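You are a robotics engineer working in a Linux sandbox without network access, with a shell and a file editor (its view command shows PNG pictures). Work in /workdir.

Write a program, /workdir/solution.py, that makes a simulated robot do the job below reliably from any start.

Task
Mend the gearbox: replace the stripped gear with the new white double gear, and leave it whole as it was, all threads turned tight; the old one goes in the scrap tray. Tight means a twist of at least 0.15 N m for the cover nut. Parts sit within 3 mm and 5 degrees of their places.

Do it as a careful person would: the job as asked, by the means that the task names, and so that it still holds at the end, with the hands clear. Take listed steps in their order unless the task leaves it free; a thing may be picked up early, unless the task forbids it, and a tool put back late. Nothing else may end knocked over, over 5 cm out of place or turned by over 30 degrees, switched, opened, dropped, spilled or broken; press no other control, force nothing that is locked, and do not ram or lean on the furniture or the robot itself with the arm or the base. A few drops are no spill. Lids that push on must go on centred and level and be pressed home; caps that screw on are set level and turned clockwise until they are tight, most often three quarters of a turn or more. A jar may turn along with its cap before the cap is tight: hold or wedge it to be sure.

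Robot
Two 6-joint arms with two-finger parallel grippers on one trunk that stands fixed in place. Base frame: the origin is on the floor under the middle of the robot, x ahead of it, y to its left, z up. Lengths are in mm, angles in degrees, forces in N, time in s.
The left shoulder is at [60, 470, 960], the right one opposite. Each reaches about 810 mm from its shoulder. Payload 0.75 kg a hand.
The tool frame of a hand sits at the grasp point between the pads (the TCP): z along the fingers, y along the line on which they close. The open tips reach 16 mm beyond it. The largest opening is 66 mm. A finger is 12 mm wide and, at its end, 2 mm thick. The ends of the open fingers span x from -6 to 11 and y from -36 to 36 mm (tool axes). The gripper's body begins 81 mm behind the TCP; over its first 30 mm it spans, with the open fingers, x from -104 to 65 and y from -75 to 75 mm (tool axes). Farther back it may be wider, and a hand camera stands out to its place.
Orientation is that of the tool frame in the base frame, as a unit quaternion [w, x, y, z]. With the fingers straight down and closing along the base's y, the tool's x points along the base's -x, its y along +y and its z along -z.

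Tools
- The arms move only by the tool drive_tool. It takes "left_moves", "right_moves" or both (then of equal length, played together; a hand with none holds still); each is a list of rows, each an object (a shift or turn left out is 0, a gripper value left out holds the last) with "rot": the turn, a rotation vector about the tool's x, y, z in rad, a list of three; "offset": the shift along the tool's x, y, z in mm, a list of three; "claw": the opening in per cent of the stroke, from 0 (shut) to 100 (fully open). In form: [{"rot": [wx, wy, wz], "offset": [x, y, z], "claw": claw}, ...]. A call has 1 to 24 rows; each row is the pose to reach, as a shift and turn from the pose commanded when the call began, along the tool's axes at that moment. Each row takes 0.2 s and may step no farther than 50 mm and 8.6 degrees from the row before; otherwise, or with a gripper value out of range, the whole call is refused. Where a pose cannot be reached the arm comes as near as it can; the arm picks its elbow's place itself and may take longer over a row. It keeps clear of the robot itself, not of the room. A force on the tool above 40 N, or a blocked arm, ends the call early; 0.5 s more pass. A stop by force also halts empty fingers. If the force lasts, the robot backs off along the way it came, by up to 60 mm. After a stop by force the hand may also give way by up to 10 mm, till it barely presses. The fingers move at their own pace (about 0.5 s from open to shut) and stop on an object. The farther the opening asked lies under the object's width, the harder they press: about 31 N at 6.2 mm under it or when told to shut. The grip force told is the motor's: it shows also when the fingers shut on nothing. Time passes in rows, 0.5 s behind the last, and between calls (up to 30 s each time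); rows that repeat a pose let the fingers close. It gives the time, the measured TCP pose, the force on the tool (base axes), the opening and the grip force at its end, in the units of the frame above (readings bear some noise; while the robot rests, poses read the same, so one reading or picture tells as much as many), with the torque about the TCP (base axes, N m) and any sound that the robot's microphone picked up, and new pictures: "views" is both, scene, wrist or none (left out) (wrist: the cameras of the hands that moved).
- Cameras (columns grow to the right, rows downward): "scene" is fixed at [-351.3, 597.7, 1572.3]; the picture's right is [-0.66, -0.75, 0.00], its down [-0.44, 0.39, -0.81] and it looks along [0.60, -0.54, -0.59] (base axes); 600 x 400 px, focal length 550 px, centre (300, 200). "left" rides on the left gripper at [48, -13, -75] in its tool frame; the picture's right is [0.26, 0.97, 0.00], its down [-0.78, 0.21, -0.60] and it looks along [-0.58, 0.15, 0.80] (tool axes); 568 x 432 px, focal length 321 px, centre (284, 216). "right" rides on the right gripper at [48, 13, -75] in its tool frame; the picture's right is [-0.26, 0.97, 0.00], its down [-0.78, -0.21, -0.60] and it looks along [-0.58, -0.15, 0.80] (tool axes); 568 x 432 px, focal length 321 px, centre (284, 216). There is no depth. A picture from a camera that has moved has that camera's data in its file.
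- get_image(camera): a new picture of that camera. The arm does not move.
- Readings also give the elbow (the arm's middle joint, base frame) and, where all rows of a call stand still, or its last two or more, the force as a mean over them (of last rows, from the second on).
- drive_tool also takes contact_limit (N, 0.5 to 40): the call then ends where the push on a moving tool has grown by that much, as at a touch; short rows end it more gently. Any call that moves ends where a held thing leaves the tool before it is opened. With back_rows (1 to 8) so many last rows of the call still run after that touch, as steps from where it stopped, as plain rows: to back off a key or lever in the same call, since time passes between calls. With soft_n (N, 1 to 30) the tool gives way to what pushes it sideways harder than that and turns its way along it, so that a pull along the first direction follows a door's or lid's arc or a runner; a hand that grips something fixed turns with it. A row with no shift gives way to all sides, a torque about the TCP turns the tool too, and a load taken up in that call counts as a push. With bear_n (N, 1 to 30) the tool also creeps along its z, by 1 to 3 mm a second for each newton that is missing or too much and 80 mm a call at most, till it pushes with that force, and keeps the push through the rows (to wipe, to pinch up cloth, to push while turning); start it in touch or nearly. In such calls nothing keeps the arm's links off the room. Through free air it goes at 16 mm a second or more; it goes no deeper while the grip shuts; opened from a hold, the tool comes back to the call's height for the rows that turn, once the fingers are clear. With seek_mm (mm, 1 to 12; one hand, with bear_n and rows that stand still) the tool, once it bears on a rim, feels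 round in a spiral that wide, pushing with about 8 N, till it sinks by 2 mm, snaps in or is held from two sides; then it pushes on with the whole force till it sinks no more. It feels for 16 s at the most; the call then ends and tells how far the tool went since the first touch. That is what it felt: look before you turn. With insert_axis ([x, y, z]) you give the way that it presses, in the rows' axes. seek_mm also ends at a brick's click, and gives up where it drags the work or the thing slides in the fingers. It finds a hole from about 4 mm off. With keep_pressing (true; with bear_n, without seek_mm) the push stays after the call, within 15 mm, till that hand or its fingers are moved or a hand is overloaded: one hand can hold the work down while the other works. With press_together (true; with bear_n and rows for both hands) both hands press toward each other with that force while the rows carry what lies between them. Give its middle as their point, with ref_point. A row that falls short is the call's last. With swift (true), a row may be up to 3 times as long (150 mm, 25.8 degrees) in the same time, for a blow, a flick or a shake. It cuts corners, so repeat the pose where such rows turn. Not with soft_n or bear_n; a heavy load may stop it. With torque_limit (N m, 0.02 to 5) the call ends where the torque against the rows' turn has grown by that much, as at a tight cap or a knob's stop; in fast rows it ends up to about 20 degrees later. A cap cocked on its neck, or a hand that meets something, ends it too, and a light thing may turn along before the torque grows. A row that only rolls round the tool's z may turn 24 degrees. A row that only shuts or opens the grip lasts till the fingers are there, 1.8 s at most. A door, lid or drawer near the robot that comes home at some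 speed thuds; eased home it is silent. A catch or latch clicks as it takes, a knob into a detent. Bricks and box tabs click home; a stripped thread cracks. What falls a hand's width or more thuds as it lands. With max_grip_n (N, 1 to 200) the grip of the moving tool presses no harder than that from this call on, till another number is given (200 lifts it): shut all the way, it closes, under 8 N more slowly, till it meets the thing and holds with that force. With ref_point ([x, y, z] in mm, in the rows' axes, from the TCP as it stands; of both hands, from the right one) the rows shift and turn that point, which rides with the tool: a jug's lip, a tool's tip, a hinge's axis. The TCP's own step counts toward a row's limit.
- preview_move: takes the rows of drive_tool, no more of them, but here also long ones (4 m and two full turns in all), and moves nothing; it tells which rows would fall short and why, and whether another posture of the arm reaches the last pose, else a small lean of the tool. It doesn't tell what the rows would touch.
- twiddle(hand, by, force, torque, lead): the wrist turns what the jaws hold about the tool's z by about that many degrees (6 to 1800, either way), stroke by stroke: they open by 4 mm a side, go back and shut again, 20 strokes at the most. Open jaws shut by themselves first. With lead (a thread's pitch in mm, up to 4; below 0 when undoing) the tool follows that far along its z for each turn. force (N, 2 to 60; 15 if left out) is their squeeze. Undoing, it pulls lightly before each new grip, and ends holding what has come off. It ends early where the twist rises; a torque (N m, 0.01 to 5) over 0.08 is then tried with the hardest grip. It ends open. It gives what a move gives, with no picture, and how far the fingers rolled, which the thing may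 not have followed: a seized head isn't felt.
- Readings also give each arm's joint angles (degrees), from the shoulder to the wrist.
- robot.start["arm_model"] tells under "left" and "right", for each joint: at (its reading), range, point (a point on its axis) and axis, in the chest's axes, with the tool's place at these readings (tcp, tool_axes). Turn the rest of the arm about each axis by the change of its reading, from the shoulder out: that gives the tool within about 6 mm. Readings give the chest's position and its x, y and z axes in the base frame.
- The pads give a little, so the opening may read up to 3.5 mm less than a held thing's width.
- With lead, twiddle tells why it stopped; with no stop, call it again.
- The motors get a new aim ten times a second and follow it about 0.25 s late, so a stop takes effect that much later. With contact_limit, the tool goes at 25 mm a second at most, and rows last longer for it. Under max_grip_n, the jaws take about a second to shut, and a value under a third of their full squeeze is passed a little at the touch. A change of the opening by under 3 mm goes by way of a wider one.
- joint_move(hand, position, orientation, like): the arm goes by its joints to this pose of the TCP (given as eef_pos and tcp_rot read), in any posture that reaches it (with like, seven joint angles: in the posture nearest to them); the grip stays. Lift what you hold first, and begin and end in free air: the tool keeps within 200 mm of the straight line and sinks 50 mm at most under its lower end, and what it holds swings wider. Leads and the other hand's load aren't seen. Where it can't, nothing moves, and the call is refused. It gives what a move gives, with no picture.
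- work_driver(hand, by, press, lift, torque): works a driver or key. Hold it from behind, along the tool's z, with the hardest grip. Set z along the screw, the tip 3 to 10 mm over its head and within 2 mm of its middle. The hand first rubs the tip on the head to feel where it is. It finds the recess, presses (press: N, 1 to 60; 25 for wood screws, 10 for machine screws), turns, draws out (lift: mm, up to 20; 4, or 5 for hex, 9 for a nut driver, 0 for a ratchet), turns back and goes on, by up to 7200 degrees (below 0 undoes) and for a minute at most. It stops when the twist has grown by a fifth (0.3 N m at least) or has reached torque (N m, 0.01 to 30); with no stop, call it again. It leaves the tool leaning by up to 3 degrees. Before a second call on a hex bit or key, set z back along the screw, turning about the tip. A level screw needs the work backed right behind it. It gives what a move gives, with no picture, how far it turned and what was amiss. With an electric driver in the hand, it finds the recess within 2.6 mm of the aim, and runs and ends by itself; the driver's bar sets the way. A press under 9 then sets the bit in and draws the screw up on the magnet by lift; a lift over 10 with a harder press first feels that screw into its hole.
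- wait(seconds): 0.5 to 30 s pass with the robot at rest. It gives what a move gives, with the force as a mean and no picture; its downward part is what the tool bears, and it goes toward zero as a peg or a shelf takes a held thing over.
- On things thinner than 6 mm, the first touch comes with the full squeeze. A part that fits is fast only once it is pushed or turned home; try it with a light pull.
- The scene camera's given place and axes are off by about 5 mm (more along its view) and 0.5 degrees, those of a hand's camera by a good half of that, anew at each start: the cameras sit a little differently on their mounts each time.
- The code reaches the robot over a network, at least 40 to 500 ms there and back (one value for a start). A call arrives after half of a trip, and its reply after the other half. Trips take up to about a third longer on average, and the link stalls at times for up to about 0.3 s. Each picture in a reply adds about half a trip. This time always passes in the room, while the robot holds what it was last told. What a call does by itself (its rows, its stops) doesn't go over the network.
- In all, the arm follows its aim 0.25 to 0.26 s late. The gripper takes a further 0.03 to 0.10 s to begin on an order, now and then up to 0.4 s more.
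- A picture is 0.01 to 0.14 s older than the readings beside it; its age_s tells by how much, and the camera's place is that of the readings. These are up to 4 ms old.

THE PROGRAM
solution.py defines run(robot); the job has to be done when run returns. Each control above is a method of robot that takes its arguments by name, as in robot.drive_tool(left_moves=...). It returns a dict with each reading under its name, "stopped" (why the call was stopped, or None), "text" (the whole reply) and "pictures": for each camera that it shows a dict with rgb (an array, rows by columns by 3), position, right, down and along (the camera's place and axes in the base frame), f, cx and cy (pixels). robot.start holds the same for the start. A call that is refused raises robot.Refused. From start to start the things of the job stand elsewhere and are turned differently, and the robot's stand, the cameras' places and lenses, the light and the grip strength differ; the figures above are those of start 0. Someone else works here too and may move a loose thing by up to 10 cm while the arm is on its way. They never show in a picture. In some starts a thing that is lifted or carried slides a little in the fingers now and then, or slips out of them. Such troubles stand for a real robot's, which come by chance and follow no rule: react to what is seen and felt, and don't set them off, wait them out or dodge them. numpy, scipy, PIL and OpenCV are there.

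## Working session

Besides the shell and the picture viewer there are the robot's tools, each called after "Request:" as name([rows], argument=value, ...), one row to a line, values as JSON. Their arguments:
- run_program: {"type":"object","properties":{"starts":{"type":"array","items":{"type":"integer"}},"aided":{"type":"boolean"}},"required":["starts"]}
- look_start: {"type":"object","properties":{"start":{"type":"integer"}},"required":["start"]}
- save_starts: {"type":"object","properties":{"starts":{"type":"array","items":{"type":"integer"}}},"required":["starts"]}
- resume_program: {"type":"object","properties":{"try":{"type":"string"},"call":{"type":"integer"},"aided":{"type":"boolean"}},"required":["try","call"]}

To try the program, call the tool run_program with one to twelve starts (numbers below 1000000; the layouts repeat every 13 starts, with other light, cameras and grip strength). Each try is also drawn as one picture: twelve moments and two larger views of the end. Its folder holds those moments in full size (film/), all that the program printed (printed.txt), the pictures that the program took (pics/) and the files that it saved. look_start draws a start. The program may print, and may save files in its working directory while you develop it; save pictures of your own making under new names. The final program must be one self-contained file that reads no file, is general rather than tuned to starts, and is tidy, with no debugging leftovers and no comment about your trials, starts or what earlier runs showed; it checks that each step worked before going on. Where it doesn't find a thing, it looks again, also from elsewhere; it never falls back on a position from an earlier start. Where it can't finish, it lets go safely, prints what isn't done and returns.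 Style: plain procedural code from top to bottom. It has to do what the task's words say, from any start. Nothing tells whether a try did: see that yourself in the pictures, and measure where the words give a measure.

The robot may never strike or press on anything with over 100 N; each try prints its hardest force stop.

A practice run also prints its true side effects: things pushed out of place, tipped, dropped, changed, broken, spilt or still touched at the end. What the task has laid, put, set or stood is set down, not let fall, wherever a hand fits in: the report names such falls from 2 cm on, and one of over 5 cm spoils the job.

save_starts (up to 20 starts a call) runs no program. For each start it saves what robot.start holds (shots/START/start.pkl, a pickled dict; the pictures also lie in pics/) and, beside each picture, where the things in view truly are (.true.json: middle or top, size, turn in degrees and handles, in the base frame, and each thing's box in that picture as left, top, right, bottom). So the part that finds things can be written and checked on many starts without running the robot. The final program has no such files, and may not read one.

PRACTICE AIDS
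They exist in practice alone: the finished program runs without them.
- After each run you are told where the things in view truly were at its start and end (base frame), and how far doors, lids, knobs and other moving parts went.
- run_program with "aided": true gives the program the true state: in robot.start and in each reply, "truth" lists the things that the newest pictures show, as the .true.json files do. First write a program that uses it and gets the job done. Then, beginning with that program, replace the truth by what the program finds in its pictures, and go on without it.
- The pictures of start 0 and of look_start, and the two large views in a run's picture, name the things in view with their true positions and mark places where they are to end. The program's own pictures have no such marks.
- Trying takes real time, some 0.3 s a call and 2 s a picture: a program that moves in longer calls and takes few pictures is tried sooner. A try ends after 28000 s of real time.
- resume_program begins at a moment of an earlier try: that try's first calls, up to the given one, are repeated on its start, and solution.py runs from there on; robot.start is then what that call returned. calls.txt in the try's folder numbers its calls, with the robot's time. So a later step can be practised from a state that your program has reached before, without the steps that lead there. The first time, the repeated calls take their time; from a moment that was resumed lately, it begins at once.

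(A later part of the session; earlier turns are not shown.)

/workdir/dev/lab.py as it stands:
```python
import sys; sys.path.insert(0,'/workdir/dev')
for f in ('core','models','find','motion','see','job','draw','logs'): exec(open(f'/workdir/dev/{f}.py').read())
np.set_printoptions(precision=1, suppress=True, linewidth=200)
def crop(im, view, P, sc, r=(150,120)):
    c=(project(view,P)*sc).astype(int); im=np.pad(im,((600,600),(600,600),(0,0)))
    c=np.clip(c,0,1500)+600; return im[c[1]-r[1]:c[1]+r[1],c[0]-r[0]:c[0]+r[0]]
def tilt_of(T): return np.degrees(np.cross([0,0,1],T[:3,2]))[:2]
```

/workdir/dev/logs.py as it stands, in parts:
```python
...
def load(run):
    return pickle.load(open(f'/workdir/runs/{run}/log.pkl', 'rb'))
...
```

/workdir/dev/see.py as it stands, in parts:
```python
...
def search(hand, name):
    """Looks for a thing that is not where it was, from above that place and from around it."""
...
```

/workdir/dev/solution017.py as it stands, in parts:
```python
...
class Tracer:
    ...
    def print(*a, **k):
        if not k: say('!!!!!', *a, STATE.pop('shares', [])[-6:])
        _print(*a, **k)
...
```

```bash
cd /workdir && n=$(grep -n '===== refit right nut' runs/027_start80/trace.txt | cut -d: -f1); sed -n "$((n+14)),$((n+60))p" runs/027_start80/trace.txt | cut -c1-250
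```

```text
    #333 gearbox [442.6  48.7 767.7] -105.2 ['ri 0.80', 'ge 0.78'] T(439 36 769 y-104 t0) grip [ 2.  -0.1 19. ] rel [-2.1  4.  53.5] tilt [0.3 0. ] H(426 -37 869 y-174 t1)
334 t=495 r lower<come_down [426.2 -26.3 860. ] off [ 4.3 -1.5  8.4] F [2.0, 2.0, 1.9] 0.03 w 20.6 21.2 roll 56.8  
    #335 gearbox [442.8  49.2 768. ] -105.6 ['ri 0.82', 'ge 0.74'] T(439 36 769 y-104 t0) grip [ 1.8 -0.1 19.1] rel [ 1.5  2.5 28.4] tilt [0.1 0. ] H(423 -40 845 y-174 t1)
336 t=497 r lower<come_down [424.2 -24.6 847.4] off [ 4.2 -1.9 11.2] F [2.0, 2.0, 3.3] 0.06 w 20.6 21.1 roll 56.8  
337 t=498 r relax<come_down [424.1 -24.1 848.1] off [ 2.3 -3.5 -1.1] F [5.5, 5.5, 0.4] 0.02 w 20.6 20.7 roll 56.9  
    #338 gearbox [442.8  49.  768.4] -105.7 ['ri 0.82', 'ge 0.74'] T(439 36 769 y-104 t0) grip [ 1.8 -0.1 19.2] rel [-0.3  0.1 16. ] tilt [0.1 0.2] H(421 -37 834 y-174 t1)
339 t=499 r sink<settle [423.2 -24.  845.3] off [ 3.4 -1.  10.8] F [1.1, 1.7, 2.0] -0.01 w 20.6 21.5 roll 56.9  
340 t=500 r relax<sink [423.1 -24.5 844.6] off [ 1.5 -3.6 -2.9] F [2.1, 1.4, -1.3] 0.02 w 20.6 20.8 roll 56.9  
341 t=501 r nudge<settle [423.1 -24.  845.4] off [ 0.7 -3.3 -2.1] F [-6.7, -7.2, -2.3] -0.03 w 20.6 20.8 roll 56.9  
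342 t=502 r nudge<settle [424.5 -23.7 845.4] off [ 1.2 -2.7 -2. ] F [5.5, 6.3, 1.6] -0.02 w 20.6 20.7 roll 56.9  
343 t=502 r nudge<settle [424.1 -24.6 845.5] off [ 1.3 -2.9 -1.9] F [-3.2, -3.8, -1.5] 0.04 w 20.6 21.1 roll 56.9  
      settled True [-0.1 -0.2 -3.1] -> [-0.1  0.3 -0.5] slant 0.3 swing 0.1
344 t=504 r poise<start_thread [423.2 -25.8 842.9] off [ 2.2 -2.1  8.1] F [-0.3, -1.0, 2.3] 0.04 w 20.6 21.7 roll 56.9  
345 t=506 r press_on<start_thread [424.  -24.6 837.4] off [ 3.  -0.9 14.8] F [-2.8, -3.9, 9.6] -0.01 w 20.6 20.6 roll 56.9  
    #346 gearbox [442.9  49.5 768.6] -105.8 ['ri 0.82', 'ge 0.72'] T(440 35 769 y-104 t0) grip [ 1.7 -0.3 19.4] rel [0.9 0.4 4.9] tilt [0.4 0.1] H(421 -38 823 y-174 t0)
347 t=512 r press_on<start_thread [419.1 -30.5 829.4] off [-0.7 -5.2 14.7] F [6.2, 4.7, 8.7] 0.43 w 19.1 21.4 roll 134.9  
348 t=513 r press_on<start_thread [420.3 -29.8 828.9] off [ 1.1 -4.4 14.7] F [11.2, 9.9, 0.9] 0.2 w 19.1 21.0 roll 158.9  
349 t=514 r holds_fast<start_thread [420.1 -30.  828.8] off [-2.4 -8.6 -6.5] F [13.2, 12.1, -10.4] 0.14 w 19.1 20.9 roll 159.6  
350 t=515 r relax<let_go [419.9 -30.1 828.9] off [-1.9 -7.9 -1.9] F [12.8, 9.5, -6.9] 0.08 w 19.1 21.0 roll 159.7  
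351 t=521 r set_claw<let_go [419.  -30.5 829. ] off [-2.8 -8.3 -1.8] F [8.9, 8.0, -9.9] -0.08 w 19.9 0.2 roll 160.2  
352 t=522 r lift<let_go [421.4 -23.  883.7] off [-2.7 -3.4  2. ] F [-0.3, 0.1, -3.4] 0.02 w 33.2 0.1 roll 160.3  
354 t=528 r travel<view_from_above [ 395.6  -15.  1011.1] off [3.  0.  8.7] F [8.6, 10.5, 3.5] 0.01 w 65.9 0.1 roll 14.2  
355 t=530 r travel<view_from_above [394.7 -12.9 965.3] off [ 2.2 -1.6  7.9] F [8.5, 10.4, 1.7] -0.02 w 65.9 0.1 roll -2.0  
    #356 gearbox [483.  -14.6 766.5] -166.8 ['ge 0.26', 'ge 0.25'] T(481 -26 769 y-166 t0) 
!!!!! Once more: there is no room to draw the gearbox nearer []
!!!!! Once more: there is no room to draw the gearbox nearer []
!!!!! Once more: there is no room to draw the gearbox nearer []
!!!!! Once more: there is no room to draw the gearbox nearer []
!!!!! Stopped: there is no room to draw the gearbox nearer []
!!!!! Not done: refit right nut; refit left nut; slide_back []
===== withdraw right
357 t=540 r travel<retire [ 269.1 -399.3 1020. ] off [ 1.3 -1.4 28.1] F [3.6, 2.3, 2.9] 0.02 w 65.9 0.0 roll 8.0  
      truth frame 481 -26 769 y-166 t0; inion 524 -15 772 y-167 t0;  gear 487 -24 783 y-152 t0;  gear 450 -33 789 y-158 t0; cover 481 -26 806 y-166 t0; r nut 375 199 727 y-113 t0; r nut 407 -44 823 y42 t0;  gear 486 231 741 y-84 t0;  tray 490 225 734
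===== withdraw left
      truth frame 481 -26 769 y-166 t0; inion 524 -15 772 y-167 t0;  gear 487 -24 783 y-152 t0;  gear 450 -33 789 y-158 t0; cover 481 -26 806 y-166 t0; r nut 375 199 727 y-113 t0; r nut 407 -44 823 y42 t0;  gear 486 231 741 y-84 t0;  tray 490 225 734
```

```bash
cd /workdir && grep -n '!!!!!\|=====\|-----' runs/027_start89/trace.txt | cut -c1-160
```

```text
29:===== remove left nut
117:===== remove right nut
189:===== remove cover
210:===== remove blue gear
229:===== scrap stripped gear
256:===== refit white gear
284:===== refit blue gear
314:===== refit cover
328:!!!!! Once more: the cover slipped out of the hand ['co 0.88']
329:----- recover cover [ 330.7 -285.8  720. ]
346:!!!!! Once more: the cover slipped out of the hand ['co 0.89']
347:----- recover cover [ 365.5 -182.2  720. ]
425:!!!!! Once more: the right hand does not settle at the cover []
501:!!!!! Once more: the right hand does not settle at the cover []
535:===== refit right nut
538:!!!!! Once more: the right nut is not where it was []
578:!!!!! Once more: the right nut did not go on []
683:===== refit left nut
688:!!!!! Once more: the left nut is not where it was []
724:!!!!! Once more: the left nut did not go on []
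774:!!!!! Once more: the left nut did not go on []
813:!!!!! Once more: the left nut did not go on []
855:!!!!! Stopped: the left nut did not go on []
856:!!!!! Not done: refit left nut; slide_back []
857:===== withdraw right
860:===== withdraw left
```

```bash
cd /workdir && python - <<'E'
exec(open('/workdir/dev/lab.py').read())
start,LOG=load('027_start80')
for e in LOG:
    if 343<=e[0]<=353:
        t=[ (x['name'][-5:],x.get('centre'),x.get('yaw'),x.get('tilt')) for x in (e[3].get('truth') or []) if x['name'] in('cover nut','gearbox frame') and 'centre' in x]
        kw={k:v for k,v in e[2].items() if 'moves' not in k}
        rows=e[2].get('right_moves',[])
        print(e[0],e[1],kw,len(rows),[round(np.degrees(r['rot'][2])) for r in rows],t)
        print('    ',[l for l in e[3]['text'].split('\n') if not l.startswith(('time_s','left_','right_','chest'))], e[3].get('right_joint angles'))
E
grep -h 'press_on<start_thread' runs/02[67]*/trace.txt | awk '{print}' | grep -v 'roll -\?[0-7]\?[0-9]\.' | cut -c1-140 | head -50
```

```text
343 drive_tool {} 1 [0] [('frame', [439.0, 36.0, 769.0], -104.0, 0), ('r nut', [375.0, 199.0, 727.0], -113.0, 0), ('r nut', [421.0, -38.0, 831.0], -174.0, 1)]
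     ["right joints allow a turn about the tool's z of: [110.0, -230.0]"] [48.2, 52.4, 0.0, 47.7, 3.2, 82.7, 56.9]
344 drive_tool {} 5 [0, 0, 0, 0, 0] [('frame', [439.0, 36.0, 769.0], -104.0, 0), ('r nut', [375.0, 199.0, 727.0], -113.0, 0), ('r nut', [420.0, -39.0, 828.0], -174.0, 2)]
     ["right joints allow a turn about the tool's z of: [110.0, -230.0]"] [48.3, 52.4, 0.0, 48.2, 3.1, 82.5, 56.9]
345 drive_tool {'bear_n': 5, 'insert_axis': [-0.07521161345981861, 0.01746097718810233, 0.9970147077533051]} 7 [0, 0, 0, 0, 0, 0, 0] [('frame', [440.0, 35.0, 769.0], -104.0, 0), ('r nut', [375.0, 199.0, 727.0], -113.0, 0), ('r nut', [421.0, -38.0, 823.0], -174.0, 0)]
     ["right joints allow a turn about the tool's z of: [110.0, -230.0]"] [48.3, 52.6, 0.0, 48.7, 3.1, 81.2, 56.9]
346 get_image {'camera': 'right'} 0 [] [('frame', [440.0, 35.0, 769.0], -104.0, 0), ('r nut', [375.0, 199.0, 727.0], -113.0, 0), ('r nut', [421.0, -38.0, 823.0], -174.0, 0)]
     ['taken'] None
347 drive_tool {'bear_n': 5, 'insert_axis': [-0.07521161345981861, 0.01746097718810233, 0.9970147077533051]} 24 [0, -8, -16, -24, -32, -39, -47, -39, -32, -24, -17, -9, -2, 6, 13, 21, 28, 35, 43, 50, 58, 65, 73, 80] [('frame', [474.0, 10.0, 769.0], -137.0, 0), ('r nut', [375.0, 199.0, 727.0], -113.0, 0), ('r nut', [418.0, -42.0, 823.0], 78.0, 0)]
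     ["right joints allow a turn about the tool's z of: [30.0, -310.0]"] [48.0, 47.9, 0.0, 59.5, 4.0, 71.8, 134.9]
348 drive_tool {'bear_n': 5, 'insert_axis': [-0.07521161345981861, 0.01746097718810233, 0.9970147077533051]} 3 [7, 15, 22] [('frame', [493.0, -15.0, 771.0], -160.0, 1), ('r nut', [375.0, 199.0, 727.0], -113.0, 0), ('r nut', [420.0, -41.0, 823.0], 54.0, 1)]
     ["right joints allow a turn about the tool's z of: [10.0, -330.0]"] [48.4, 47.3, 0.0, 60.6, 2.5, 70.1, 158.9]
349 drive_tool {} 1 [0] [('frame', [493.0, -16.0, 771.0], -161.0, 1), ('r nut', [375.0, 199.0, 727.0], -113.0, 0), ('r nut', [420.0, -41.0, 823.0], 54.0, 1)]
     ["right joints allow a turn about the tool's z of: [10.0, -330.0]"] [48.4, 47.3, 0.0, 60.7, 2.6, 70.0, 159.6]
350 drive_tool {} 1 [0] [('frame', [493.0, -16.0, 771.0], -161.0, 1), ('r nut', [375.0, 199.0, 727.0], -113.0, 0), ('r nut', [420.0, -41.0, 823.0], 53.0, 1)]
     ["right joints allow a turn about the tool's z of: [10.0, -330.0]"] [48.4, 47.2, 0.0, 60.8, 2.6, 70.0, 159.7]
351 drive_tool {} 1 [0] [('frame', [492.0, -19.0, 769.0], -163.0, 0), ('r nut', [375.0, 199.0, 727.0], -113.0, 0), ('r nut', [419.0, -41.0, 823.0], 52.0, 0)]
     ["right joints allow a turn about the tool's z of: [10.0, -330.0]"] [48.4, 47.0, 0.0, 61.2, 2.9, 69.8, 160.2]
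352 drive_tool {} 6 [0, 0, 0, 0, 0, 0] [('frame', [481.0, -26.0, 769.0], -166.0, 0), ('r nut', [375.0, 199.0, 727.0], -113.0, 0), ('r nut', [407.0, -44.0, 823.0], 42.0, 0)]
     ["right joints allow a turn about the tool's z of: [10.0, -330.0]"] [48.8, 43.5, 0.0, 57.0, 2.6, 75.3, 160.3]
353 get_image {'camera': 'right'} 0 [] [('frame', [481.0, -26.0, 769.0], -166.0, 0), ('r nut', [375.0, 199.0, 727.0], -113.0, 0), ('r nut', [407.0, -44.0, 823.0], 42.0, 0)]
     ['taken'] None
337 t=509 r press_on<start_thread [426.2 -36.  833.4] off [ 0.8  0.7 18.4] F [3.1, 4.2, 4.8] 0.02 w 21.1 29.2 roll 136.3  
338 t=510 r press_on<start_thread [423.8 -35.9 832.6] off [ 0.4  0.6 18.4] F [5.0, 4.0, 7.6] 0.06 w 21.1 29.2 roll 159.4  
437 t=662 l press_on<start_thread [456.9 113.8 833.4] off [ 2.3 -1.3 17.8] F [3.4, -4.7, 7.7] 0.06 w 20.5 29.0 roll 125.3  
379 t=528 r press_on<start_thread [ 447.7 -131.7  831.7] off [-0.1 -3.  10. ] F [-0.4, -0.8, 9.0] 0.01 w 20.7 29.8 roll 153.8  
380 t=529 r press_on<start_thread [ 447.2 -131.7  831.9] off [-0.1 -3.1  9.9] F [0.0, 0.5, 2.1] 0.05 w 20.7 30.2 roll 161.7  
518 t=720 l press_on<start_thread [423.3  19.1 833.4] off [-0.5 -0.5  3.9] F [5.2, -6.0, 8.0] 0.06 w 20.5 30.0 roll 97.0  ['stops so far: 1,
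306 t=512 l press_on<start_thread [289.5 118.8 833.1] off [ 2.6 -0.1 18.6] F [-0.6, 2.9, 14.5] 0.03 w 20.4 27.2 roll 112.6  
398 t=663 l press_on<start_thread [333.  261.7 831.7] off [-0.4 -1.1  7.5] F [-2.0, 0.6, 4.1] -0.03 w 20.7 26.7 roll 134.7  
342 t=556 r press_on<start_thread [398.3 -69.9 831.7] off [ 2.3 -2.  16.8] F [0.2, -0.4, 12.9] 0.11 w 20.9 33.1 roll 121.3  
343 t=558 r press_on<start_thread [394.  -70.2 831.6] off [-0.4 -2.  16.8] F [0.2, -0.2, 10.4] 0.1 w 20.9 32.9 roll 158.5  
428 t=708 l press_on<start_thread [438.7  79.9 833.4] off [ 4.2 -2.3 13.4] F [5.8, -6.0, 7.7] 0.04 w 20.4 33.5 roll 122.9  
322 t=526 r press_on<start_thread [398.4 -68.6 832.1] off [ 1.   2.5 12.1] F [-4.5, -5.8, 7.3] 0.04 w 20.3 32.6 roll 144.6  
323 t=527 r press_on<start_thread [397.5 -68.4 832.2] off [ 0.9  2.6 12.1] F [-3.1, -5.0, 6.5] 0.03 w 20.3 32.5 roll 159.1  
416 t=687 l press_on<start_thread [380.4  84.5 835.4] off [ 0.7 -0.5 10.8] F [-1.2, 0.2, 11.6] 0.09 w 20.5 32.8 roll 96.2  
351 t=487 r press_on<start_thread [ 396.8 -237.6  830.7] off [-0.8  4.6 14.7] F [-4.4, -5.3, 7.9] 0.04 w 20.8 30.8 roll 120.5  
352 t=488 r press_on<start_thread [ 394.8 -237.1  830.5] off [-1.3  4.9 14.7] F [-7.2, -4.9, 8.7] 0.05 w 20.8 30.4 roll 156.6  
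445 t=625 r press_on<start_thread [ 482.3 -120.8  831.5] off [ 0.2 -0.3 10.8] F [-7.8, -8.0, 7.4] 0.04 w 20.8 30.8 roll 121.8  
446 t=626 r press_on<start_thread [ 480.6 -120.3  831.2] off [-0.4  0.  10.8] F [-11.8, -9.7, 6.5] 0.03 w 20.8 30.6 roll 158.7  
353 t=612 l press_on<start_thread [367.9  22.9 831.9] off [ 1.  -1.4 14.8] F [5.3, -8.0, 6.2] 0.01 w 21.1 27.7 roll 96.7  
443 t=784 l press_on<start_thread [372.3 172.5 830.2] off [-2.2 -1.5 12.9] F [-3.2, 1.5, 8.2] 0.02 w 20.7 26.7 roll 113.8  
373 t=645 r press_on<start_thread [ 410.1 -123.2  831.2] off [-6.9  0.5  9.1] F [1.0, 1.7, 7.4] 0.03 w 20.7 32.8 roll 137.1  
374 t=646 r press_on<start_thread [ 408.7 -122.9  831.4] off [-7.2  0.5  9.1] F [-0.3, -1.7, 6.0] 0.03 w 20.7 33.1 roll 159.9  
371 t=625 r press_on<start_thread [387.8 -18.2 829.4] off [-4.   3.6  5.1] F [2.6, -3.4, 11.0] 0.06 w 20.4 32.8 roll 144.4  
372 t=627 r press_on<start_thread [387.1 -18.3 829.5] off [-3.9  3.4  5.1] F [2.3, -2.5, 2.4] 0.06 w 20.4 32.9 roll 159.4  
463 t=782 l press_on<start_thread [369.3 138.1 829.3] off [-1.1  2.2 10.8] F [1.1, -1.8, 8.7] 0.04 w 20.6 33.6 roll 101.4  
375 t=488 r press_on<start_thread [440.8 -24.8 834.8] off [ 1.8 -3.  12.1] F [-7.2, -10.5, 7.2] 0.07 w 20.8 32.7 roll 122.0  
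376 t=490 r press_on<start_thread [437.9 -24.6 834.6] off [ 1.1 -2.7 12.1] F [-11.2, -13.5, 6.0] 0.06 w 20.8 33.3 roll 159.5  
478 t=628 l press_on<start_thread [469.9 126.  830.8] off [-3.1 -3.5 12.9] F [2.4, -3.5, 6.1] 0.05 w 20.8 33.1 roll 125.3  
401 t=577 r press_on<start_thread [354.3 -55.5 833.5] off [-2.7 -1.1 12.4] F [6.4, -2.2, 7.8] 0.02 w 20.4 32.5 roll 150.1  
402 t=577 r press_on<start_thread [353.7 -55.5 833.5] off [-2.8 -1.1 12.4] F [8.2, -2.4, 8.1] -0.03 w 20.4 32.7 roll 157.8  
495 t=713 l press_on<start_thread [305.6  91.3 831.9] off [-1.4  0.5 12.3] F [-2.3, -0.6, 8.2] 0.08 w 20.5 33.0 roll 85.9  
347 t=512 r press_on<start_thread [419.1 -30.5 829.4] off [-0.7 -5.2 14.7] F [6.2, 4.7, 8.7] 0.43 w 19.1 21.4 roll 134.9  
348 t=513 r press_on<start_thread [420.3 -29.8 828.9] off [ 1.1 -4.4 14.7] F [11.2, 9.9, 0.9] 0.2 w 19.1 21.0 roll 158.9  
333 t=498 r press_on<start_thread [ 388.2 -112.5  832.3] off [-2.5  0.  17.7] F [2.8, 4.8, 7.9] 0.04 w 20.7 33.2 roll 136.7  
334 t=500 r press_on<start_thread [ 386.8 -112.5  832.2] off [-2.5 -0.3 17.7] F [1.4, 3.2, 6.0] -0.01 w 20.7 33.2 roll 160.1  
440 t=679 l press_on<start_thread [394.5  41.  833.4] off [-3.4  5.1 10.8] F [-0.3, -9.5, 7.9] 0.03 w 20.5 32.4 roll 116.6  
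298 t=438 l press_on<start_thread [289.6 113.8 831.9] off [ 0.2  0.1 16.8] F [-3.5, 5.6, 0.9] 0.05 w 20.7 20.8 roll 113.8  
378 t=561 l press_on<start_thread [341.  258.7 834.1] off [-0.2 -0.1  8.7] F [-4.0, 4.2, 6.5] 0.02 w 21.0 21.1 roll 140.2  
321 t=466 r press_on<start_thread [390.5 -66.5 829.9] off [ 2.4  3.1 11.8] F [4.8, 6.9, 10.0] 0.02 w 21.0 30.3 roll 122.0  
322 t=468 r press_on<start_thread [389.2 -66.7 829.8] off [ 2.4  3.  11.8] F [5.7, 7.0, 10.1] 0.02 w 21.0 29.4 roll 159.5  
421 t=629 l press_on<start_thread [432.9  76.7 834.4] off [ 3.3 -1.7 12.7] F [2.0, -3.7, 7.5] 0.09 w 20.4 30.0 roll 125.5  
339 t=540 r press_on<start_thread [387.3 -60.6 830.6] off [ 1.9  2.3 14.6] F [-5.7, -7.8, 7.0] 0.08 w 20.6 25.3 roll 143.7  
340 t=542 r press_on<start_thread [386.3 -60.4 830.6] off [ 1.9  2.4 14.6] F [-5.3, -7.9, 5.2] 0.06 w 20.6 25.2 roll 158.3  
423 t=675 l press_on<start_thread [366.5  89.  835.7] off [ 8.  10.2 13.1] F [-6.4, 6.2, 7.2] 0.07 w 20.6 24.9 roll 96.2  
341 t=526 r press_on<start_thread [ 397.5 -236.1  832.1] off [ 4.8 -8.  16.6] F [-7.1, -5.4, 8.4] 0.09 w 20.8 32.2 roll 120.8  
342 t=528 r press_on<start_thread [ 394.6 -235.7  832. ] off [ 4.2 -7.8 16.6] F [-8.1, -5.6, 9.8] 0.09 w 20.9 32.3 roll 156.6  
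431 t=667 r press_on<start_thread [ 489.4 -118.3  832.6] off [-0.5  1.9 11.3] F [-9.3, -7.8, 8.0] 0.06 w 20.9 32.1 roll 121.5  
432 t=668 r press_on<start_thread [ 486.4 -117.8  832.4] off [-2.   2.3 11.3] F [-11.9, -8.4, 7.8] 0.01 w 20.9 32.0 roll 158.7  
346 t=510 r press_on<start_thread [ 438.7 -102.7  832.8] off [-3.6 -0.4 11.2] F [-10.9, -9.5, 10.2] 0.04 w 20.8 33.4 roll 164.2  
448 t=666 l press_on<start_thread [393.5  34.9 832.8] off [-1.5  0.2  8. ] F [1.9, -5.5, 7.7] 0.06 w 20.5 32.9 roll 87.8  ['stops so far: 1,
```

```bash
cd /workdir && cat > dev/starts.py <<'E'
import re,glob,sys
for f in sorted(sum((glob.glob(f'/workdir/runs/{p}*/trace.txt') for p in sys.argv[1:]),[])):
    L=open(f).read().split('\n')
    for i,l in enumerate(L):
        if re.search(r' (poise<start_thread|start_thread<put_on)',l):
            out=[]
            for m in L[i:i+14]:
                if 'holds_fast' in m or '!!!' in m: break
                g=re.search(r'grip \[ *(\S+) +(\S+) +(\S+) *\] rel \[ *(\S+) +(\S+) +(\S+) *\]',m)
                if g: out.append('(grip %s %s rel %s)'%(g[1],g[3],g[6])); continue
                g=re.search(r' (\w+)<\w+ \[ *\S+ +\S+ +(\S+) *\] off.*F \[.*, (\S+)\] (\S+) w (\S+) (\S+) roll (\S+)',m)
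                if g: out.append('%s z%s F%s q%s w%s r%d'%(g[1][:3],g[2],g[3],g[4],g[5],float(g[7]))); gf=g[6]
            print(f.split('/')[-2][9:],'G'+gf,' | '.join(out[1:]))
E
python dev/starts.py 026 027
```

```text
67 G29.2 pre z837.4 F13.0 q-0.02 w20.5 r56 | (grip 4.9 19.9 rel 7.1) | pre z833.4 F4.8 q0.02 w21.1 r136 | pre z832.6 F7.6 q0.06 w21.1 r159
67 G29.0 pre z834.7 F11.1 q-0.04 w20.5 r-25 | (grip 4.9 19.4 rel 6.7) | pre z833.4 F7.7 q0.06 w20.5 r125
68 G30.2 pre z833.9 F8.3 q0.04 w20.5 r36 | (grip 3.2 18.2 rel 6.8) | pre z831.7 F9.0 q0.01 w20.7 r153 | pre z831.9 F2.1 q0.05 w20.7 r161
68 G30.0 pre z834.3 F14.9 q-0.05 w20.5 r-51 | (grip 4.1 17.5 rel 5.4) | pre z833.4 F8.0 q0.06 w20.5 r97
69 G27.2 pre z834.4 F7.2 q0.0 w20.4 r-39 | (grip 1.8 18.9 rel 5.8) | pre z833.1 F14.5 q0.03 w20.4 r112
69 G26.7 pre z832.7 F12.7 q0.0 w20.7 r-20 | (grip 3.4 17.7 rel 5.4) | pre z831.7 F4.1 q-0.03 w20.7 r134
70 G32.9 pre z833.4 F9.0 q0.01 w20.4 r61 | (grip 2.5 19.8 rel 5.2) | pre z831.7 F12.9 q0.11 w20.9 r121 | pre z831.6 F10.4 q0.1 w20.9 r158
70 G33.5 pre z834.4 F7.9 q-0.04 w20.4 r-24 | (grip 4.3 17.7 rel 6.4) | pre z833.4 F7.7 q0.04 w20.4 r122
71 G32.5 pre z833.5 F7.5 q0.03 w20.3 r46 | (grip 2.9 19. rel 6.7) | pre z832.1 F7.3 q0.04 w20.3 r144 | pre z832.2 F6.5 q0.03 w20.3 r159
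71 G32.8 pre z838. F8.3 q0.01 w20.5 r-52 | (grip 2.7 21. rel 7.9) | cen z844.4 F-2.2 q0.02 w20.5 r-52 | nud z844.4 F-3.0 q0.02 w20.5 r-52 | cen z844.5 F-2.3 q0.0 w20.5 r-52 | cen z845. F1.8 q0.04 w20.5 r-52 | pre z836.2 F3.3 q-0.03 w20.5 r-51 | pre z835.4 F11.6 q0.09 w20.5 r96
72 G30.4 pre z834.4 F7.7 q0.05 w20.5 r63 | (grip 2.8 19.2 rel 6.2) | pre z830.7 F7.9 q0.04 w20.8 r120 | pre z830.5 F8.7 q0.05 w20.8 r156
72 G30.6 pre z834.3 F6.9 q0.0 w20.5 r61 | (grip 2. 20. rel 5.3) | pre z831.5 F7.4 q0.04 w20.8 r121 | pre z831.2 F6.5 q0.03 w20.8 r158
74 G27.7 pre z834.9 F11.4 q-0.05 w20.5 r-52 | (grip 2.2 19.6 rel 5.7) | pre z831.9 F6.2 q0.01 w21.1 r96
74 G26.7 pre z835.3 F8.3 q-0.04 w20.5 r-39 | (grip 2.9 19.9 rel 7.6) | pre z834.7 F3.1 q-0.03 w20.5 r-39 | pre z830.2 F8.2 q0.02 w20.7 r113
76 G33.1 pre z832.8 F6.9 q0.02 w20.3 r53 | (grip 2.9 19. rel 6.2) | pre z831.2 F7.4 q0.03 w20.7 r137 | pre z831.4 F6.0 q0.03 w20.7 r159
77 G32.9 pre z832.5 F9.2 q-0.01 w20.4 r41 | (grip 3.1 18.3 rel 5.9) | pre z832.2 F3.6 q0.02 w20.4 r46 | pre z829.4 F11.0 q0.06 w20.4 r144 | pre z829.5 F2.4 q0.06 w20.4 r159
77 G33.6 pre z832.7 F10.9 q-0.03 w20.6 r-42 | (grip 2.8 19.6 rel 4.6) | pre z829.3 F8.7 q0.04 w20.6 r101
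78 G33.3 pre z837.1 F7.4 q0.0 w20.4 r61 | (grip 3.2 21. rel 6.) | pre z834.8 F7.2 q0.07 w20.8 r122 | pre z834.6 F6.0 q0.06 w20.8 r159
78 G33.1 pre z833.3 F12.5 q0.02 w20.4 r-27 | (grip 3.1 19.6 rel 3.9) | pre z830.8 F6.1 q0.05 w20.8 r125
79 G32.7 pre z837.6 F9.3 q0.02 w20.4 r33 | (grip 3.3 19.1 rel 7.1) | cen z837.6 F-1.8 q-0.04 w20.4 r33 | nud z839.1 F-2.4 q0.0 w20.4 r33 | cen z839.4 F-3.1 q-0.02 w20.4 r33 | poi z837.5 F1.3 q0.03 w20.4 r33 | pre z835.3 F2.5 q-0.02 w20.4 r35 | pre z833.5 F7.8 q0.02 w20.4 r150 | pre z833.5 F8.1 q-0.03 w20.4 r157
79 G33.0 pre z833.7 F6.5 q-0.02 w20.4 r-56 | (grip 0.9 20.1 rel 4.1) | pre z831.9 F8.2 q0.08 w20.5 r85
80 G21.0 pre z837.4 F9.6 q-0.01 w20.6 r56 | (grip 1.7 19.4 rel 4.9) | pre z829.4 F8.7 q0.43 w19.1 r134 | pre z828.9 F0.9 q0.2 w19.1 r158
81 G33.2 pre z834.5 F7.5 q0.03 w20.5 r55 | (grip 3.6 19.5 rel 5.9) | pre z832.3 F7.9 q0.04 w20.7 r136 | pre z832.2 F6.0 q-0.01 w20.7 r160
81 G32.4 pre z836.8 F10.1 q-0.01 w20.5 r-33 | (grip 3. 19.5 rel 6.5) | cen z836.9 F-2.1 q0.01 w20.5 r-33 | nud z837.2 F-2.4 q-0.01 w20.5 r-33 | cen z837.4 F-2.5 q0.01 w20.5 r-33 | poi z837.1 F1.0 q0.0 w20.5 r-33 | pre z834.3 F-0.3 q0.04 w20.5 r-32 | pre z833.4 F7.9 q0.03 w20.5 r116
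82 G20.8 pre z836. F8.3 q0.0 w20.7 r-37 | (grip 2.5 19.1 rel 6.8) | pre z833.6 F-1.7 q-0.01 w20.7 r-37 | pre z831.9 F0.9 q0.05 w20.7 r113
82 G21.1 pre z836.1 F6.6 q-0.02 w20.7 r-18 | (grip 1.6 20.9 rel 5.8) | pre z834.1 F6.5 q0.02 w21.0 r140
83 G29.4 pre z831.7 F9.0 q0.02 w20.6 r60 | (grip 2. 17.8 rel 3.9) | pre z829.9 F10.0 q0.02 w21.0 r122 | pre z829.8 F10.1 q0.02 w21.0 r159
83 G30.0 pre z837.4 F9.6 q0.02 w20.4 r-24 | (grip 5. 19.7 rel 7.9) | cen z837.7 F-2.8 q0.01 w20.4 r-23 | nud z838. F-2.8 q0.0 w20.4 r-23 | cen z838.3 F-2.6 q0.0 w20.4 r-23 | poi z836.8 F0.4 q-0.02 w20.4 r-23 | pre z835.3 F-2.4 q-0.03 w20.4 r-23 | pre z834.4 F7.5 q0.09 w20.4 r125
84 G25.2 pre z833.6 F6.4 q0.03 w20.4 r46 | (grip 4.3 18.5 rel 6.8) | pre z830.6 F7.0 q0.08 w20.6 r143 | pre z830.6 F5.2 q0.06 w20.6 r158
84 G24.9 pre z836.6 F6.7 q-0.07 w20.6 r-52 | (grip 4.4 21.1 rel 7.1) | pre z835.7 F7.2 q0.07 w20.6 r96
85 G32.3 pre z835.6 F9.3 q0.06 w20.4 r62 | (grip 3.9 20.1 rel 6.1) | pre z832.1 F8.4 q0.09 w20.8 r120 | pre z832. F9.8 q0.09 w20.9 r156
85 G32.0 pre z835.2 F8.6 q0.02 w20.4 r61 | (grip 2.4 20.1 rel 5.9) | pre z832.6 F8.0 q0.06 w20.9 r121 | pre z832.4 F7.8 q0.01 w20.9 r158
86 G33.4 pre z834.5 F9.6 q-0.01 w20.3 r22 | (grip 4. 19.3 rel 6.5) | pre z832.8 F10.2 q0.04 w20.8 r164
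86 G32.9 pre z835.8 F-0.8 q0.01 w20.3 r-57 | (grip 4.5 19. rel 4.5) | pre z832.8 F7.7 q0.06 w20.5 r87
87 G33.0 pre z835.8 F9.3 q-0.03 w20.6 r-52 | (grip 3.4 20.9 rel 6.) | pre z833.1 F4.4 q-0.01 w20.9 r97
87 G33.3 pre z834.5 F9.6 q-0.03 w20.3 r-38 | (grip 2.3 19.6 rel 5.1) | pre z830.7 F8.5 q0.02 w21.2 r113
88 G33.1 pre z838.2 F9.5 q0.01 w20.7 r15 | (grip 4.5 21.5 rel 8.7) | cen z838.9 F-1.6 q-0.01 w20.7 r15 | nud z838.7 F-3.6 q-0.01 w20.7 r15 | cen z839.1 F-2.9 q0.01 w20.7 r15 | poi z837.9 F1.4 q0.05 w20.7 r15 | pre z836.9 F9.9 q-0.02 w20.3 r16 | pre z834.2 F6.7 q0.04 w20.3 r161
88 G32.7 pre z833.1 F11.4 q-0.02 w20.7 r-61 | (grip 3.7 19. rel 3.2) | pre z832.8 F9.3 q0.01 w20.7 r89
89 G28.5 pre z829. F2.4 q0.0 w20.8 r60 | (grip 2.8 20.8 rel -1.9) | pre z826.9 F6.5 q0.09 w20.8 r118 | pre z826.9 F8.4 q0.04 w20.8 r156
89 G28.2 pre z833.6 F13.6 q0.02 w20.8 r61 | (grip 3.4 18.7 rel 5.5) | pre z831.7 F7.7 q0.1 w20.5 r120 | pre z831.6 F8.2 q0.04 w20.5 r158
89 G28.2 pre z834.3 F9.4 q0.0 w20.8 r60 | (grip 4.6 20.7 rel 4.6) | pre z834.3 F5.9 q0.08 w20.8 r114 | pre z834.1 F8.1 q0.06 w20.8 r159
89 G28.1 pre z835.7 F7.9 q0.01 w20.5 r60 | (grip 2.5 22.4 rel 4.3) | cen z840.2 F-1.6 q0.0 w20.5 r60 | nud z840.8 F-3.4 q-0.01 w20.5 r60 | cen z841.1 F-2.6 q-0.03 w20.5 r60 | poi z841.4 F1.1 q-0.05 w20.5 r60 | pre z828. F2.4 q0.01 w20.5 r59 | pre z827.4 F7.7 q0.07 w20.5 r121 | pre z827.7 F5.6 q0.07 w20.5 r159
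89 G28.3 pre z826.6 F5.1 q-0.01 w20.5 r60 | (grip 2. 20.4 rel -3.2) | pre z826.5 F1.8 q0.02 w20.5 r114 | pre z826.3 F7.8 q0.07 w20.5 r159
89 G28.2 pre z827.9 F12.9 q0.01 w20.5 r60 | (grip 4.3 22.1 rel -3.6) | pre z827.8 F5.9 q0.03 w20.5 r121 | pre z827.7 F7.5 q0.07 w20.5 r159
90 G26.1 pre z832.7 F11.5 q0.0 w20.6 r47 | (grip 2.4 17.9 rel 6.1) | pre z830.7 F8.0 q0.05 w20.6 r144 | pre z830.8 F7.9 q0.05 w20.6 r159
90 G25.6 pre z835.8 F5.9 q-0.04 w20.6 r-42 | (grip 3.5 19.2 rel 5.2) | pre z830.8 F7.2 q0.06 w20.6 r97
```

```bash
cd /workdir; for r in 017_start33 018_start45 020_start49; do echo "--- $r"; awk '/^def start_thread/,/^def best_swing|^def put_on/' runs/$r/solution.py | head -30; done
```

```text
--- 017_start33
--- 018_start45
--- 020_start49
def start_thread(hand, name):
    """Sets the held nut on its stud and turns it till the thread has caught. Tells whether it stayed there."""
    def on_stud():
        sight(hand, "gearbox")
        return apart(held_pose(hand), seat(name)) < 2 and height(hand) < STUD_TOP

    follow(hand, [eased(hand, 0)])
    for _ in range(3):
        follow(hand, [shift(z=min(0, COVER_TOP + THREAD - 1 - height(hand))) @ STATE[hand]["aim"]], pace=2)
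        press(hand, 3)
        if on_stud():
            follow(hand, [twisted(hand, -angle) for angle in np.arange(15, min(151, 160 - roll(hand)), 15)])
            return on_stud()
        centre_again(hand, name, STATE[hand]["grip"][:3, 3])
    return False


def best_swing(hand, name):
```

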